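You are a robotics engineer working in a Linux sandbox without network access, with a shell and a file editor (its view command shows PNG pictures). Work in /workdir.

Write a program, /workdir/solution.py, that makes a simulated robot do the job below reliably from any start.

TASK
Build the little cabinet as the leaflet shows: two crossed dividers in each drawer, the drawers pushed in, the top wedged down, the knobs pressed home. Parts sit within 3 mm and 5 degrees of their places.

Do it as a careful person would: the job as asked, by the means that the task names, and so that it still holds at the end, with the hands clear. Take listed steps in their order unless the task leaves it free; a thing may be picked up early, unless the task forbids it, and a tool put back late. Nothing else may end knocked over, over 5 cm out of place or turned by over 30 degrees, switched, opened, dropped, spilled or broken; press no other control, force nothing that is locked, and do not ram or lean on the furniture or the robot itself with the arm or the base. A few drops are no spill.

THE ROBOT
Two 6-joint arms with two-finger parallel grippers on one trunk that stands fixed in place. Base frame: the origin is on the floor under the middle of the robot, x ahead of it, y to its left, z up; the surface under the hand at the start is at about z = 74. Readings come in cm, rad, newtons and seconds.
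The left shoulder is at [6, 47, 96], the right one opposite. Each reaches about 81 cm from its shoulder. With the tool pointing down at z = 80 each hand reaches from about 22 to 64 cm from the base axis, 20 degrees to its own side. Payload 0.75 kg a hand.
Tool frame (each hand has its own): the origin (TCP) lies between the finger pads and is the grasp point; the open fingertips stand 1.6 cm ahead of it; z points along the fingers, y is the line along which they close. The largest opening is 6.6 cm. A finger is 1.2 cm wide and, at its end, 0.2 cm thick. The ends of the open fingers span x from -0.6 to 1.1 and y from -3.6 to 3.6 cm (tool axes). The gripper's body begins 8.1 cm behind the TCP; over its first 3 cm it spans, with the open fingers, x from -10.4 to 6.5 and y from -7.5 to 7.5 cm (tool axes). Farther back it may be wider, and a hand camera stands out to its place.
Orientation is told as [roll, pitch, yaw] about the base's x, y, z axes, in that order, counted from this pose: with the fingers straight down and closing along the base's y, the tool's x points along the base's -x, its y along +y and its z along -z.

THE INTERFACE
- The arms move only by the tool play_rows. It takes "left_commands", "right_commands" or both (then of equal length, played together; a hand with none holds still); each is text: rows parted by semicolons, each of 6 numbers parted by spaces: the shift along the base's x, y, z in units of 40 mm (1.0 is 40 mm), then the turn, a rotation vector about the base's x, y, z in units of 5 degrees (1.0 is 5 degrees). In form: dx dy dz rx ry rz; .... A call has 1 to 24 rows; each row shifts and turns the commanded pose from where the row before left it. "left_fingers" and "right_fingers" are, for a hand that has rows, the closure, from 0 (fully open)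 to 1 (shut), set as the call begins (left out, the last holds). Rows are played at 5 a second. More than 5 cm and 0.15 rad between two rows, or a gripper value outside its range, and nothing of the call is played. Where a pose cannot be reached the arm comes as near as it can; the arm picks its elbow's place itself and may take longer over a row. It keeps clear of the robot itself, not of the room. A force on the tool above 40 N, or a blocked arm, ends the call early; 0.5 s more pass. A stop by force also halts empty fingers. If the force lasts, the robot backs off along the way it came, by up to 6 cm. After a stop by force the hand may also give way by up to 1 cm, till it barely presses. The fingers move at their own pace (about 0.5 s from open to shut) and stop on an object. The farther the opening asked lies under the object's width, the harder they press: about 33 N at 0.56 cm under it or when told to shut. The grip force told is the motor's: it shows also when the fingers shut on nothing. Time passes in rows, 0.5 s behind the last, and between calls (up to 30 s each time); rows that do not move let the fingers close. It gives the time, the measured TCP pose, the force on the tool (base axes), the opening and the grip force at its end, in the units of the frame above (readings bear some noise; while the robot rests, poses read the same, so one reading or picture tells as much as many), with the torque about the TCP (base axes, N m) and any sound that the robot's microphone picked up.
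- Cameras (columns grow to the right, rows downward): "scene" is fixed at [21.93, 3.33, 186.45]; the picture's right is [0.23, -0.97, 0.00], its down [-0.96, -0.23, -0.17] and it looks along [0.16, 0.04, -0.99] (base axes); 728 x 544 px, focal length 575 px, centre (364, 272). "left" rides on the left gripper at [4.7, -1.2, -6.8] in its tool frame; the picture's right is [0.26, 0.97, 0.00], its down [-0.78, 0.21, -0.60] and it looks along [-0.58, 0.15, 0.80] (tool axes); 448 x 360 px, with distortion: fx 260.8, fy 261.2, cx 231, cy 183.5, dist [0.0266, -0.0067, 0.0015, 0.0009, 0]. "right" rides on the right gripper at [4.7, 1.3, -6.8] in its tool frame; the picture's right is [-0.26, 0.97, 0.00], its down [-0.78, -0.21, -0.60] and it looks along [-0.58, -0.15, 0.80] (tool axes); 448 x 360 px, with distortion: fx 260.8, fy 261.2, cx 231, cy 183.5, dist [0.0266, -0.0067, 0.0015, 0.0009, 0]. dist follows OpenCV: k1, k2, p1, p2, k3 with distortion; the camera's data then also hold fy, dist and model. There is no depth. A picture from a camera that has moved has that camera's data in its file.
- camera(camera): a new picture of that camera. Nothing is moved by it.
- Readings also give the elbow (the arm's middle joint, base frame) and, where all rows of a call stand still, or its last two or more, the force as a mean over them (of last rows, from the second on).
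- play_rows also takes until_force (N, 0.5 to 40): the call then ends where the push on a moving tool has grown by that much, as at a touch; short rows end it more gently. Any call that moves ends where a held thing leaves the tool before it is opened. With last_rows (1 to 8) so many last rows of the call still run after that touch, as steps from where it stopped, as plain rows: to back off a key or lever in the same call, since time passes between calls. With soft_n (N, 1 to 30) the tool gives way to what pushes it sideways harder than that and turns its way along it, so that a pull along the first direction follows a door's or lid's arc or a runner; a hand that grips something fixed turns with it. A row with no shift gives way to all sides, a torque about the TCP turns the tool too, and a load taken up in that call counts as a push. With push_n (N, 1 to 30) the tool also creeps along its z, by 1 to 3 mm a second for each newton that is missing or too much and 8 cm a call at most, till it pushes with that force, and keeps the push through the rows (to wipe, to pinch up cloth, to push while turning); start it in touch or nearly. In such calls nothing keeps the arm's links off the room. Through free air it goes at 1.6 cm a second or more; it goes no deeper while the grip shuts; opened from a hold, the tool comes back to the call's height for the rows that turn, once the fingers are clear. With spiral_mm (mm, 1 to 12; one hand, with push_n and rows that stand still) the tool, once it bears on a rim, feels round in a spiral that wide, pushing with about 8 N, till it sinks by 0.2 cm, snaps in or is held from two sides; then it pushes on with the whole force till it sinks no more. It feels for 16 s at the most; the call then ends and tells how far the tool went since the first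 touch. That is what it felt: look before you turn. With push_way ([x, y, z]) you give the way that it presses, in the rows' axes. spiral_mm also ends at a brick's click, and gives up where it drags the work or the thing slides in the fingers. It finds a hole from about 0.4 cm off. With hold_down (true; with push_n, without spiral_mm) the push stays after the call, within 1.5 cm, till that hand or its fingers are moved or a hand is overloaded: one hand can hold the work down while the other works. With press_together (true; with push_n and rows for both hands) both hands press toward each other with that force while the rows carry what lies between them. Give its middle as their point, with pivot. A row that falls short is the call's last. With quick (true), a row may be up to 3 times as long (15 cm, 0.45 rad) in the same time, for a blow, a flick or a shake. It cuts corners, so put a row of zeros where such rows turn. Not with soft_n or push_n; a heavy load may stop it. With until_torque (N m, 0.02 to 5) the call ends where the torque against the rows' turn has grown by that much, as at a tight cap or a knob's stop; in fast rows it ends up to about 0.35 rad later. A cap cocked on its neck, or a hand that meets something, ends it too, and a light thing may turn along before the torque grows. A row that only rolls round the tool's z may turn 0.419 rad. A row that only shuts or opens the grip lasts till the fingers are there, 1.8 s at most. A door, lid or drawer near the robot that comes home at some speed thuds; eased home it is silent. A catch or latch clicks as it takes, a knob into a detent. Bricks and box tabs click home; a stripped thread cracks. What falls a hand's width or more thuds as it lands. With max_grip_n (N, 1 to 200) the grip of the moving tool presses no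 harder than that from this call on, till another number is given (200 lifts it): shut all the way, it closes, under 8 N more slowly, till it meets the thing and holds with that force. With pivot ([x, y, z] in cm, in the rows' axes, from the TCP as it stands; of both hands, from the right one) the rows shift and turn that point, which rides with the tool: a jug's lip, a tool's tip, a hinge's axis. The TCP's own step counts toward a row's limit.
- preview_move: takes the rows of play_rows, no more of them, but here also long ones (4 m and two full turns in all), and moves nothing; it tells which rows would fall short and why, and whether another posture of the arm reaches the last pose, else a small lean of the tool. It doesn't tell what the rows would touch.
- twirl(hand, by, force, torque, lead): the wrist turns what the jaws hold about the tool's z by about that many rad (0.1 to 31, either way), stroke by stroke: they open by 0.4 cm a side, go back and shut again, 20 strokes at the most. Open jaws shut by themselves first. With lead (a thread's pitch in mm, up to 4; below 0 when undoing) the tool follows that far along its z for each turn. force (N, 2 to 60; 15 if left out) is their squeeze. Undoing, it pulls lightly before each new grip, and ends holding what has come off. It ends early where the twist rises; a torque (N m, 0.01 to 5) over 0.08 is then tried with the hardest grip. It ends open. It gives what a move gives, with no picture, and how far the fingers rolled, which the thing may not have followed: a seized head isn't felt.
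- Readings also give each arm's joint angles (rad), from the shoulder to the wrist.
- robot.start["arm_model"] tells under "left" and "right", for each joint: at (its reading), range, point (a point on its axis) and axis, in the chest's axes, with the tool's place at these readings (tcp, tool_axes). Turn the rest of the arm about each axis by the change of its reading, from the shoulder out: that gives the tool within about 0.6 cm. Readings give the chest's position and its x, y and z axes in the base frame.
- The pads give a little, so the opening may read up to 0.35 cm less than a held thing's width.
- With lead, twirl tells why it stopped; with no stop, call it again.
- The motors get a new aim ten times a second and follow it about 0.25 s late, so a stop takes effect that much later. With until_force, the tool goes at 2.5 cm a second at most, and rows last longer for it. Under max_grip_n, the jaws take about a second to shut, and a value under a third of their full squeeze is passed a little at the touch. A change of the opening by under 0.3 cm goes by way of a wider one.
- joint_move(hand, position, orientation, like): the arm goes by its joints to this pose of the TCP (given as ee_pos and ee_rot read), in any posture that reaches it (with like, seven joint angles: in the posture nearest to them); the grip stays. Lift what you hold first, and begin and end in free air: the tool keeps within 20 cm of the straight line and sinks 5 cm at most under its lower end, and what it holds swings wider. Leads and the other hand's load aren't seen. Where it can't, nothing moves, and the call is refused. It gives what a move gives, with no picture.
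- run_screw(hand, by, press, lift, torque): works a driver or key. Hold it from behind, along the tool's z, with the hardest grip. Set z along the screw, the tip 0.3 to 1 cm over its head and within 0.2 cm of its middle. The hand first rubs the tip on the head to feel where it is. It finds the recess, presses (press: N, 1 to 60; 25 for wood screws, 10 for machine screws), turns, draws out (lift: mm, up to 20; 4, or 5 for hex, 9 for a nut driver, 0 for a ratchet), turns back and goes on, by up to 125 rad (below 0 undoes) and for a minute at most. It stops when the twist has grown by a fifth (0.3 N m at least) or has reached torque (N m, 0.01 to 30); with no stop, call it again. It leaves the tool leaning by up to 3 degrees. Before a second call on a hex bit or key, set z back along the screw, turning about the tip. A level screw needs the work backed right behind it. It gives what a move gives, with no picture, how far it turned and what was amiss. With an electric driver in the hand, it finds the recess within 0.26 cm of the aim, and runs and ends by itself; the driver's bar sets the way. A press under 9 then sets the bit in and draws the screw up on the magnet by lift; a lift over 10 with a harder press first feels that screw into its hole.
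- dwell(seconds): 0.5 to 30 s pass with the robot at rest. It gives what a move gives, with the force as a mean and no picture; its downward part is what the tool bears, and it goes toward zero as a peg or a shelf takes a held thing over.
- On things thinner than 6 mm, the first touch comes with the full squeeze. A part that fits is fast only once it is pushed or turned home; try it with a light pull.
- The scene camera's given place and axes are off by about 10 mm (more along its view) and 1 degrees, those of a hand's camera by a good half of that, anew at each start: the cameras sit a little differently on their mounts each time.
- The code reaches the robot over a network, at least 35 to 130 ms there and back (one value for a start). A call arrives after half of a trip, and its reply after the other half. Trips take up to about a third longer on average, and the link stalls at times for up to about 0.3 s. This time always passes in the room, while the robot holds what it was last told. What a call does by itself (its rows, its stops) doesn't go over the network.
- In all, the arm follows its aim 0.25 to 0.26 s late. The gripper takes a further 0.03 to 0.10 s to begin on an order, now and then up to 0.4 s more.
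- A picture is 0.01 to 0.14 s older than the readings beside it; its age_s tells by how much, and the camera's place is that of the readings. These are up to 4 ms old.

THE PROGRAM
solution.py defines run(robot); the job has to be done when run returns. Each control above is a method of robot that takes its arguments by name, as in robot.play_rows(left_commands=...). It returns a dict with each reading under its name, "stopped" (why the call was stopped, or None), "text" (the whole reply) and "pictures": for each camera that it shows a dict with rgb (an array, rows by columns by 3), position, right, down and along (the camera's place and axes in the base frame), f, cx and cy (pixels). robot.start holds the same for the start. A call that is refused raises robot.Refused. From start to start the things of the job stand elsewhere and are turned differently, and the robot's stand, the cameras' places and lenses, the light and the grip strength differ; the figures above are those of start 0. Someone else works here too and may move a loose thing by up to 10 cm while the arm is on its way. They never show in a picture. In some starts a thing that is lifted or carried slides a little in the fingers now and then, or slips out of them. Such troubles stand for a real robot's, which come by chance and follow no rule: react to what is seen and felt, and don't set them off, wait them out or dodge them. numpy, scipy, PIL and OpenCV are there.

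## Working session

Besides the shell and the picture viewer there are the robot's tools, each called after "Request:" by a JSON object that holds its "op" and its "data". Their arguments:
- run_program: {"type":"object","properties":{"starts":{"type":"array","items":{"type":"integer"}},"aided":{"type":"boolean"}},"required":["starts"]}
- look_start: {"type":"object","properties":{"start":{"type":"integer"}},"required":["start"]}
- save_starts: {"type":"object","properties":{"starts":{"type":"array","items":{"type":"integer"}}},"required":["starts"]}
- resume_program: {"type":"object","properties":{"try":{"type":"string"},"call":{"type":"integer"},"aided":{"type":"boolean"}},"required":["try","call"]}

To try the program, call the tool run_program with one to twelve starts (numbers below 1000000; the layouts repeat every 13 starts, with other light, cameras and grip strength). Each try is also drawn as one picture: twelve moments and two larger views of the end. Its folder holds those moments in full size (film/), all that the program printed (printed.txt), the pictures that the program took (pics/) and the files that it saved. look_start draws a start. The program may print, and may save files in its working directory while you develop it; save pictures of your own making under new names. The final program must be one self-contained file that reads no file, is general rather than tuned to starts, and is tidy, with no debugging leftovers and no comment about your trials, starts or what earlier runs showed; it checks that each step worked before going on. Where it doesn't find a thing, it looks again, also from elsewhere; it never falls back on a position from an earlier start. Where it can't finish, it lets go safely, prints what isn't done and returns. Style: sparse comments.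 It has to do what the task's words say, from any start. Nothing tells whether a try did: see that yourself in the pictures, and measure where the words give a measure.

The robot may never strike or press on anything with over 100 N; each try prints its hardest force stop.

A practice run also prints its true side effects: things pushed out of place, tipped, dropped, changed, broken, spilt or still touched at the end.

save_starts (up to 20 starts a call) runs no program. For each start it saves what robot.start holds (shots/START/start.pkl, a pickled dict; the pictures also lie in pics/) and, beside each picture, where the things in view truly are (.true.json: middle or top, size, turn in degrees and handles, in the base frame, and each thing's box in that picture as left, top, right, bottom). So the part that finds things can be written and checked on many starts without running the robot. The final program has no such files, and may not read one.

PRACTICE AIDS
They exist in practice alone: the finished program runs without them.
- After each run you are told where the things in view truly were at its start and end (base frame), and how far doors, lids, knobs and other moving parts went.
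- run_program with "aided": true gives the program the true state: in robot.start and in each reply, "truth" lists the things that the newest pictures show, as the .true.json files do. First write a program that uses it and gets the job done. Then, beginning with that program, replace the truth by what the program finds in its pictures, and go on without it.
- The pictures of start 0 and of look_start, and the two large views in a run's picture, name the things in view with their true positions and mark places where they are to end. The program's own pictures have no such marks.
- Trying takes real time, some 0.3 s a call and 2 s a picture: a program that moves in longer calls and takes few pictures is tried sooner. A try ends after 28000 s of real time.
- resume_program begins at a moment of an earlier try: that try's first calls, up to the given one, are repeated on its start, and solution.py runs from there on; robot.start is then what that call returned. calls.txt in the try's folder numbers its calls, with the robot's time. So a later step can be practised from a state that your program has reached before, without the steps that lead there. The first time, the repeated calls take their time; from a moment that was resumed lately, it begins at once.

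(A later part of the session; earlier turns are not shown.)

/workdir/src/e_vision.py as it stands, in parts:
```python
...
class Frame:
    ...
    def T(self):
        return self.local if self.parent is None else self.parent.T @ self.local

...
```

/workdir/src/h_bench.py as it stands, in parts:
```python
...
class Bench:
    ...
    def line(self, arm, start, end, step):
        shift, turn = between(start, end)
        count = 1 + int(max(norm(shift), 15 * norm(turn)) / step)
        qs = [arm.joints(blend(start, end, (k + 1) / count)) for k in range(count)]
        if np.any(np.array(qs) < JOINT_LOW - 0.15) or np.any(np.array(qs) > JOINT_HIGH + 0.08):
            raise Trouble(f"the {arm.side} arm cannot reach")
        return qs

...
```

```bash
cd /workdir && cut -c1-250 runs/030_start2/log.txt
```

```text
  714 c464  FACE wedge left cost 1.33 tip [-2.39  0.    0.49] z [ 0.87  0.   -0.5 ] x [-0.  1. -0.] strength 25
  717 c466   look 501L 0.1s right_si 0.68(0.5)
  717 c466  FACE top right cost 0.61 tip [-3.66 -2.49  1.32] z [ 0.13  0.22 -0.97] x [-0.27  0.95  0.18] strength 29
  722 c468   look 502R 0.1s 
  733 c478  BEAR left strength 25.1
  734 c479     bear F [-0.5  3.1 -0.6] moved [-0.06 -0.1   0.08] other [ 0.  -3.8 24.8]
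  734 c480         [('foot', [42.3, 6.8, 75.1]), ('edge', [42.5, 14.1, 91.0])]
  735 c481     bear F [ 1.6  5.  -1.6] moved [-0.08 -0.23  0.07] other [-0.7 -4.4 25.9]
  735 c482         [('foot', [42.3, 6.8, 75.1]), ('edge', [42.4, 14.0, 91.0])]
  737 c483     bear F [ 0.8  5.6 -2.5] moved [-0.11 -0.3   0.1 ] other [-0.2 -4.8 24.6]
  737 c484         [('foot', [42.3, 6.8, 75.1]), ('edge', [42.4, 14.0, 91.0])]
  738 c485     bear F [ 1.7  7.8 -2.6] moved [-0.17 -0.43  0.12] other [-0.2 -5.  25.3]
  738 c486         [('foot', [42.3, 6.8, 75.1]), ('edge', [42.4, 13.9, 91.0])]
  740 c487     bear F [ 1.6  9.5 -2.2] moved [-0.22 -0.51  0.15] other [-1.1 -6.1 26.5]
  740 c488         [('foot', [42.3, 6.8, 75.1]), ('edge', [42.4, 13.8, 91.0])]
  741 c489     bear F [-0.3 10.2 -2.5] moved [-0.26 -0.64  0.16] other [-0.5 -6.3 26.6]
  741 c490         [('foot', [42.3, 6.8, 75.1]), ('edge', [42.4, 13.7, 91.0])]
  742 c491     bear F [ 1.3 13.1 -1.7] moved [-0.26 -0.75  0.2 ] other [-0.9 -7.7 26.7]
  742 c492         [('foot', [42.3, 6.8, 75.1]), ('edge', [42.4, 13.5, 91.1])]
  744 c493     bear F [-0.9  2.1 -1. ] moved [-0.19 -0.59  0.18] other [ 1.5 -3.3 22.7]
  744 c494         [('foot', [42.3, 6.8, 75.1]), ('edge', [42.4, 13.7, 91.0])]
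  748 c497   look 503L 0.3s right_si 0.76(0.5) wedge 0.37(0.3)
  748 c497   look 504L 0.1s wedge 0.60(1.4)
  748 c497  ===== wedge-1
  748 c498   look 505S 0.1s wedge 0.49(0.5)
  754 c500   look 506R 0.1s 
  754 c500   look 507R 0.0s 
  754 c500  GRASP wedge right cost 3.97 lean 27 short 0.0 tip [0.   0.   0.47] z [-0.45  0.   -0.89] x [-0.89  0.    0.45]
  770 c503   look 508R 0.1s 
  773 c505    closed gap 1.08 grip 31.1 off mm [-1.26 -0.   -0.01]
  775 c507   look 509R 0.1s 
  775 c507     in hand mm [-1.08 -0.08 -0.75] deg [ 0.23 -0.84  0.11] gap 1.08 wedge TRUE-bel mm [1 2 0]* z [76.4, 77.7]/[76.4 77.7] tilt 1
  799 c513   look 510R 0.1s right_si 0.38(0.1)
  799 c513     in hand mm [-1.07 -0.12 -0.81] deg [ 0.35 -0.84  0.12] gap 1.08 wedge TRUE-bel mm [-1 -2 -1]* z [76.4, 77.7]/[76.4 77.7] tilt 1
  807 c519   look 511R 0.2s right_si 0.44(0.1) wedge 0.75(0.9)
  807 c519  GRASP wedge right cost 1.40 lean 18 short 0.8 tip [-1.5  0.   0.4] z [ 0.31  0.   -0.95] x [ 0.95 -0.    0.31]
  818 c522   look 512R 0.1s 
  821 c524    closed gap 1.1 grip 31.1 off mm [ 0.03 -0.   -0.07]
  823 c526   look 513R 0.1s 
  823 c526     in hand mm [ 0.55 -0.19 -0.11] deg [ 0.59  0.31 -0.16] gap 1.1 wedge TRUE-bel mm [-1 -2  0]* z [76.6, 77.9]/[76.6 77.9] tilt 0
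  827 c528   look 514R 0.1s 
  827 c528     in hand mm [ 0.63 -0.13 -0.33] deg [ 0.83 -0.17 -0.01] gap 1.09 wedge TRUE-bel mm [-1 -1  0]* z [90.6, 92.0]/[90.6 91.9] tilt 1
  829 c530   look 515R 0.0s 
  840 c533   look 516L 0.1s wedge 0.54(0.6)
  844 c538   look 517LR 0.5s 
  844 c538     lag 1.93/2.5 beside [0.  0.  0.8] deg [ 0.  -0.1  0.1] F [-3.8 -4.4 -1.3] TRUE-bel mm [1 0 0] z [90.4, 91.7]/[90.4 91.7] tilt 1
  846 c539     lag 0.94/2.5 beside [ 0.  -0.3  0.8] deg [ 0.1 -0.1  0.1] F [-3.8 -4.4  0.9] 
  847 c540     lag 0.81/2.5 beside [0.  0.  0.7] deg [0.2 0.  0.2] F [-4.4 -5.5  0.8] 
  851 c544   look 518R 0.2s wedge 0.74(0.6)
  851 c544  FACE wedge right cost 1.36 tip [-2.54  0.    0.23] z [ 0.87  0.   -0.5 ] x [ 0.5  -0.    0.87] strength 27
  859 c547   look 519R 0.1s 
  859 c547  FACE top left cost 0.45 tip [-3.24  0.22  1.32] z [ 0.26  0.   -0.97] x [-0.68 -0.71 -0.18] strength 37
  862 c549   look 520L 0.4s divider_ 0.33(0.0)
  869 c554  BEAR right strength 27.3
  871 c555     bear F [-1.2 -1.7 -1.1] moved [-0.68  0.62  0.13] other [ 1.4  1.3 22.4]
  871 c556         [('foot', [42.3, 6.8, 75.1]), ('edge', [42.1, -0.9, 91.0]), ('edge', [42.4, 13.6, 91.0])]
  872 c557     bear F [-1.3 -0.7  0.6] moved [-0.54  0.71  0.32] other [ 2.1  2.4 23.2]
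  872 c558         [('foot', [42.3, 6.8, 75.1]), ('edge', [42.1, -0.8, 91.0]), ('edge', [42.4, 13.6, 91.0])]
  873 c559     bear F [ 0.1 -0.1 -0.3] moved [-0.31  0.77  0.43] other [ 1.5  2.1 22.6]
  873 c560         [('foot', [42.3, 6.8, 75.1]), ('edge', [42.1, -0.7, 91.0]), ('edge', [42.3, 13.6, 91.0])]
  875 c561     bear F [-2.5 -1.7 -0.5] moved [-0.25  0.71  0.36] other [ 2.3  1.6 23.2]
  875 c562         [('foot', [42.3, 6.8, 75.1]), ('edge', [42.1, -0.7, 91.0]), ('edge', [42.3, 13.6, 91.0])]
  876 c563     bear F [-1.9 -2.2 -0.1] moved [-0.21  0.71  0.36] other [ 1.6  2.1 23.2]
  876 c564         [('foot', [42.3, 6.8, 75.1]), ('edge', [42.1, -0.7, 91.0]), ('edge', [42.3, 13.7, 91.0])]
  878 c565     bear F [-0.3 -0.3 -0.8] moved [-0.2   0.72  0.39] other [ 2.1  1.5 23.1]
  878 c566         [('foot', [42.3, 6.8, 75.1]), ('edge', [42.1, -0.7, 91.0]), ('edge', [42.3, 13.7, 91.0])]
  882 c569   look 521R 0.1s wedge 0.65(1.7)
```

View /workdir/runs/030_start2/film.png

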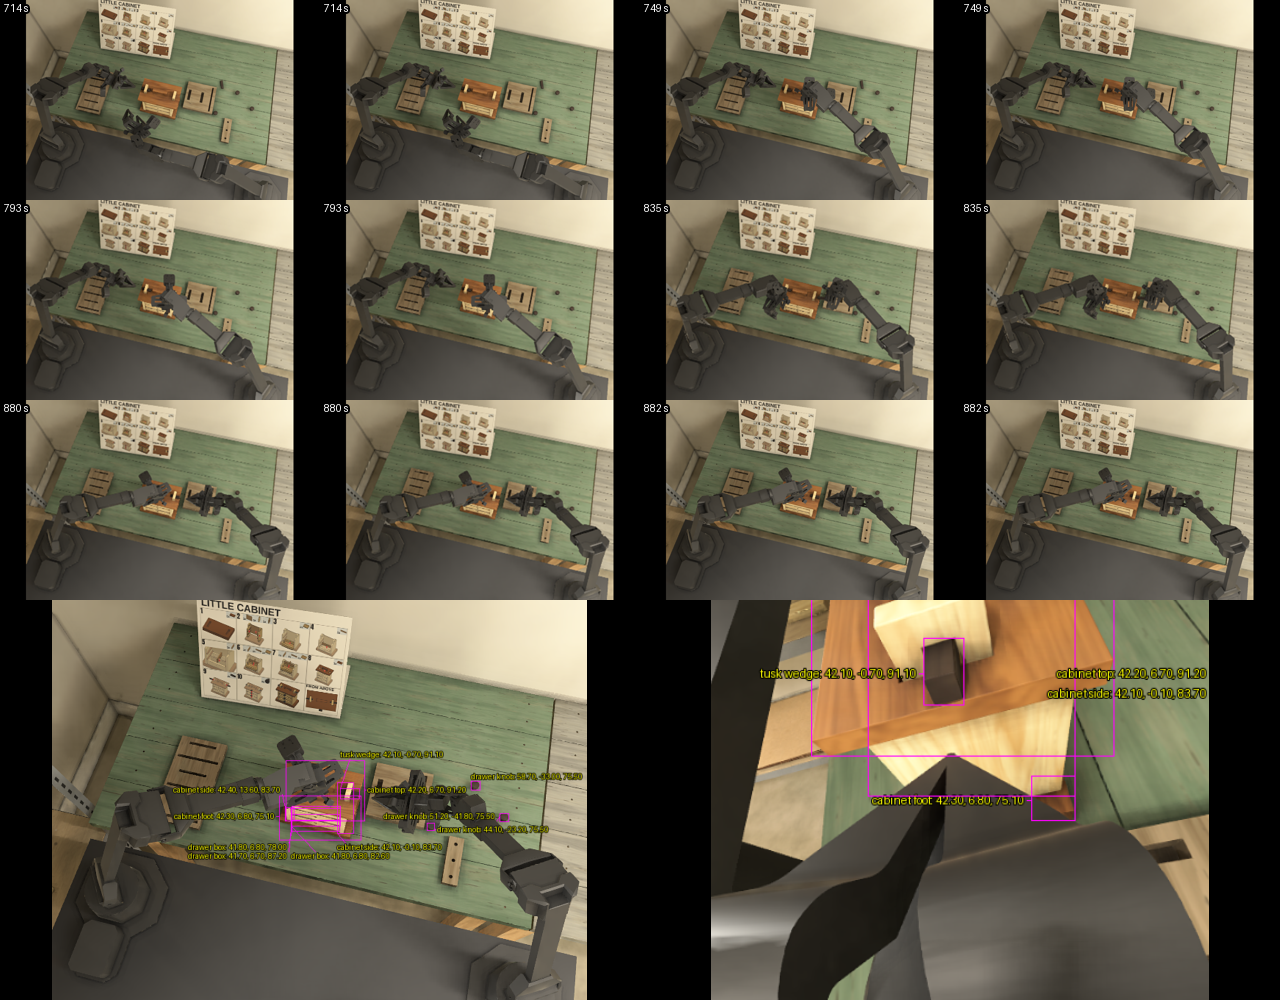

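```bash
cd /workdir && ls runs/030_start2 runs/030_start2/film runs/029_start2/s_* v | head -120
```

```text
runs/029_start2/s_k1.jpg
runs/029_start2/s_k1.pkl
runs/029_start2/s_k2.jpg
runs/029_start2/s_k2.pkl
runs/029_start2/s_leaf.jpg
runs/029_start2/s_leaf.pkl
runs/029_start2/s_w2.jpg
runs/029_start2/s_w2.pkl

runs/030_start2:
calls.txt
cp_0569_wedge-1.pkl
film
film.png
k501.pkl
k502.pkl
k503.pkl
k504.pkl
k505.pkl
k506.pkl
k507.pkl
k508.pkl
k509.pkl
k510.pkl
k511.pkl
k512.pkl
k513.pkl
k514.pkl
k515.pkl
k516.pkl
k517.pkl
k518.pkl
k519.pkl
k520.pkl
k521.pkl
log.txt
o501a.jpg
o502a.jpg
o503a.jpg
o504a.jpg
o505a.jpg
o506a.jpg
o507a.jpg
o508a.jpg
o509a.jpg
o510a.jpg
o511a.jpg
o512a.jpg
o513a.jpg
o514a.jpg
o515a.jpg
o516a.jpg
o517a.jpg
o517b.jpg
o518a.jpg
o519a.jpg
o520a.jpg
o521a.jpg
pics
printed.txt
solution.py

runs/030_start2/film:
00_714s.png
01_714s.png
02_749s.png
03_749s.png
04_793s.png
05_793s.png
06_835s.png
07_835s.png
08_880s.png
09_880s.png
10_882s.png
11_882s.png

v:
T.pkl
a.png
all0.png
all1.png
all2.png
all3.png
b.png
c.png
finger.pkl
kin10.pkl
kin2.pkl
kin4.pkl
left.png
right.png
```

```bash
cd /workdir && cat dev.py | head -40; python3 - <<'E'
import glob,cv2
fs=sorted(glob.glob('/workdir/runs/029_start2/pics/*.png'));print(fs[-2:])
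im=cv2.imread(fs[-1]);cv2.imwrite('/workdir/v/a.png',cv2.resize(im,None,fx=3,fy=3,interpolation=cv2.INTER_CUBIC))
E
```

```text
import pickle,json,glob,sys,os,time
import numpy as np
np.set_printoptions(precision=3,suppress=True,linewidth=170)
for _f in sorted(glob.glob('/workdir/src/*.py')):
    exec(compile(open(_f).read(),_f,'exec'))
def loadpic(f):
    f=f.replace('.png','')
    p=json.load(open(f+'.json'));p['rgb']=cv2.imread(f+'.png')[:,:,::-1].copy();return p
def start(s): return pickle.load(open(f'/workdir/shots/{s}/start.pkl','rb'))
def truth(s):
    seen={}
    for c in ['scene','left','right']:
        for t in json.load(open(f'/workdir/shots/{s}/pics/000_{c}.true.json'))['things']: seen[(t['name'],tuple(t['centre']))]=t
    return [seen[k] for k in sorted(seen)]
def draw(v,shown,things=None,sc=1.4,step=4,col=(255,0,0)):
    im=cv2.resize(np.ascontiguousarray(v.rgb[:,:,::-1]),None,fx=sc,fy=sc,interpolation=cv2.INTER_CUBIC)
    o=Outline(v,shown,shown if things is None else things,(),step)
    for p in (o.pixels+0.5)*sc-0.5: cv2.circle(im,(int(p[0]*16),int(p[1]*16)),10,col,-1,cv2.LINE_AA,4)
    return im[::-1,::-1].copy() if v.size[0]<500 else im
def grid(ims,cols,out='/workdir/v/a.png'):
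    ims=list(ims)
    while len(ims)%cols: ims.append(ims[0]*0)
    cv2.imwrite(out,np.vstack([np.hstack(ims[i:i+cols]) for i in range(0,len(ims),cols)]))
def label(im,t):
    cv2.putText(im,str(t),(5,18),0,0.5,(0,255,255),1);return im
def true_world(s):
    W=[];tr=truth(s)
    for t in tr:
        x,y,z=t['centre'];a=(t['yaw']+90)*DEG;n=t['name']
        if n=='cabinet foot': W.append(Frame(flat(x,y,76.2,a),None,FOOT,'foot'))
        if n=='cabinet top': W.append(Frame(flat(x,y,74,a),None,TOP,'top'))
        if n=='drawer box': W.append(Frame(flat(x,y,74,a),None,DRAWER,'drawer'))
        if n=='cabinet back':
            R=Frame(flat(x,y+6.2,74),None,PANEL_RACK,'rack');W.append(R)
            W+=[Frame(pose((0,6,2.2)),R,SIDES[1],'sideL'),Frame(pose((0,-1,2.2)),R,SIDES[-1],'sideR'),Frame(pose((0,-6.0,0.55),rot(EX*0.037)@rot(EZ*-math.pi/2)),R,BACK,'back')]
    x,y,z=[t for t in tr if t['name']=='long divider'][0]['centre']
    R=Frame(flat(x+11.22,y,74),None,DIVIDER_RACK,'drack');W.append(R)
    W+=[Frame(pose((-11.22+4.5*i,0,0.6)),R,(LONG_DIVIDER,SHORT_DIVIDER)[i%2],'div') for i in range(6)]
    return W
def scatter(x,y,title='',w=300,h=220,c=None,yl=None,line=False):
['/workdir/runs/029_start2/pics/708_left.png', '/workdir/runs/029_start2/pics/713_left.png']
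```

View /workdir/v/a.png

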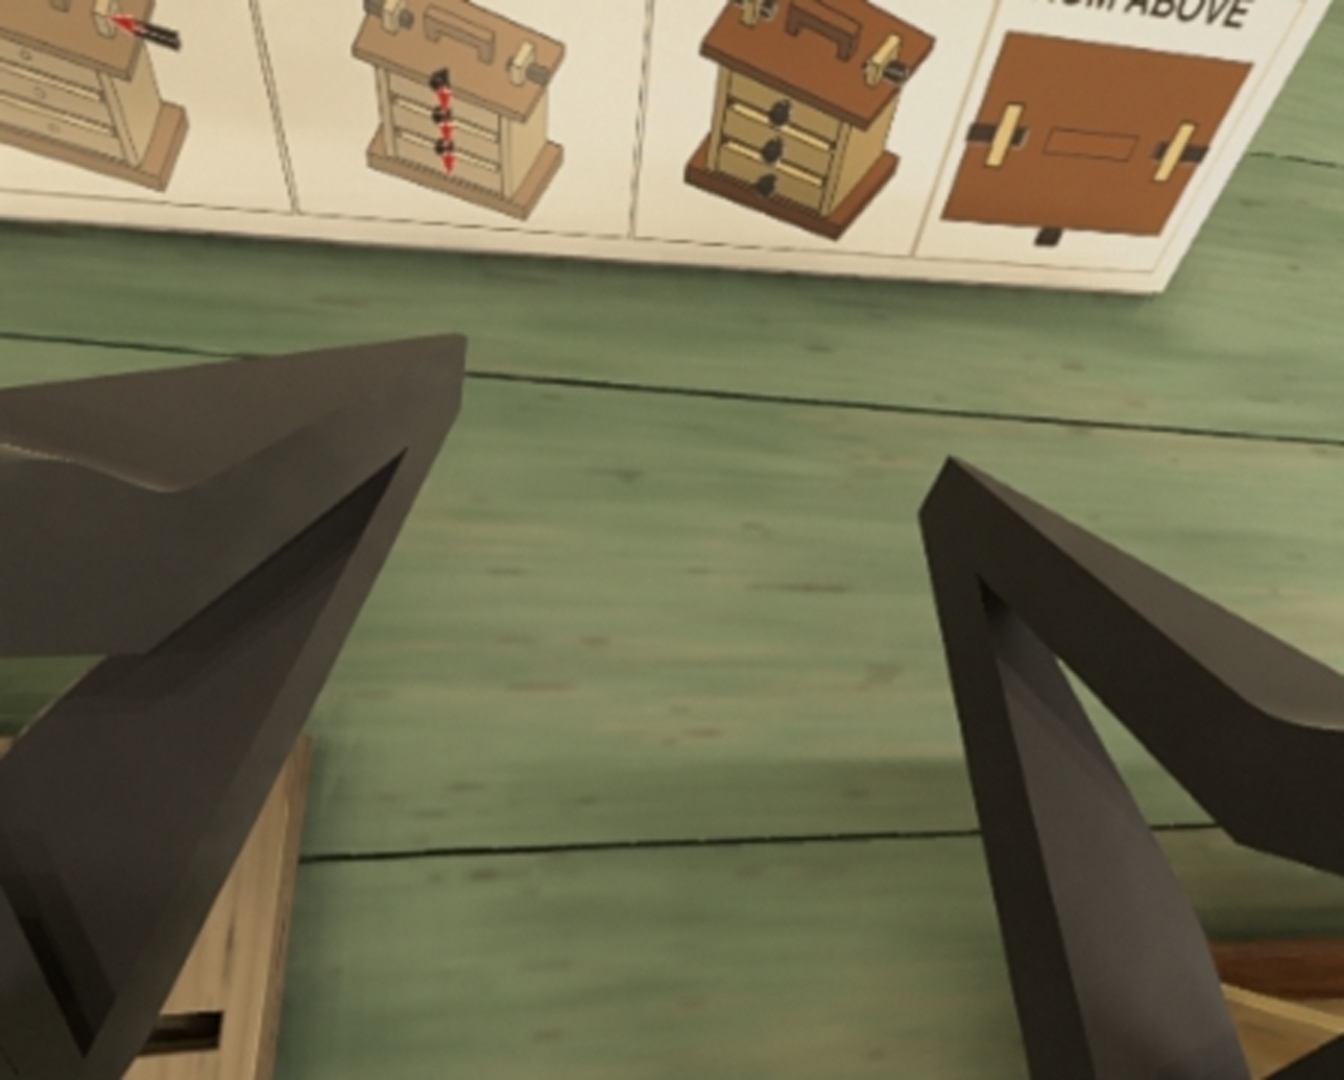

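```bash
cd /workdir && python3 - <<'E'
import cv2,numpy as np,json
f='/workdir/runs/029_start2/pics/713_left'
im=cv2.imread(f+'.png');p=json.load(open(f+'.json'))
K=np.array([[p['f'],0,p['cx']],[0,p.get('fy',p['f']),p['cy']],[0,0,1]]);S=4
K2=K.copy();K2[:2]*=S
mx,my=cv2.initUndistortRectifyMap(K,np.array(p['dist']),None,K2,(448*S,360*S),cv2.CV_32FC1)
u=cv2.remap(im,mx,my,cv2.INTER_LANCZOS4)
b,g,r=[u[...,i].astype(float) for i in range(3)]
m=((r-b>60)&(r<190)&(g<110)).astype(np.uint8);m[:,:1230]=0;m[400:]=0
m=cv2.morphologyEx(m,cv2.MORPH_CLOSE,np.ones((9,9)))
c=max(cv2.findContours(m,cv2.RETR_EXTERNAL,cv2.CHAIN_APPROX_NONE)[0],key=cv2.contourArea)
q=cv2.approxPolyDP(cv2.convexHull(c),12,True).reshape(-1,2).astype(np.float32);print(q)
cen=q.mean(0);q=q[np.argsort(np.arctan2(*(q-cen).T[::-1]))]
sc=60;dst=(np.float32([[-9.8,-6.1],[9.8,-6.1],[9.8,6.1],[-9.8,6.1]])+[12,9])*sc
H=cv2.getPerspectiveTransform(q,dst.astype(np.float32));w=cv2.warpPerspective(u,H,(24*sc,19*sc),flags=cv2.INTER_CUBIC)
row=w[int(8.7*sc):int(9.3*sc)].mean(0).mean(1);row2=w[int(7.6*sc):int(8.0*sc)].mean(0).mean(1)
for nm,rr in(('wedge row',row),('tenon row',row2)):
    d=np.gradient(cv2.GaussianBlur(rr[None].astype(np.float32),(0,0),3)[0]);pk=[i for i in range(1,len(d)-1) if abs(d[i])>0.8 and abs(d[i])>=abs(d[i-1]) and abs(d[i])>abs(d[i+1])]
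    print(nm,[(round(i/sc-12,2),round(float(d[i]),1)) for i in pk])
for x in range(1,24): cv2.line(w,(x*sc,int(10.8*sc)),(x*sc,int(11.3*sc)),(255,255,0),1)
cv2.imwrite('v/a.png',w)
E
```

```text
[[1336.   52.]
 [1650.   97.]
 [1534.  313.]
 [1256.  291.]]
wedge row [(-11.62, -1.5), (-11.17, 1.5), (-10.3, -5.9), (-8.07, 4.9), (-6.78, -4.5), (-5.83, 2.8), (-5.38, -1.2), (6.0, -0.8), (6.68, 4.0), (7.97, -3.9), (10.23, 5.2)]
tenon row [(-11.62, -1.4), (-11.17, 1.7), (-10.08, -5.4), (-7.9, 3.7), (-6.83, -3.9), (6.83, 3.7), (7.93, -3.7), (10.1, 4.0)]
```

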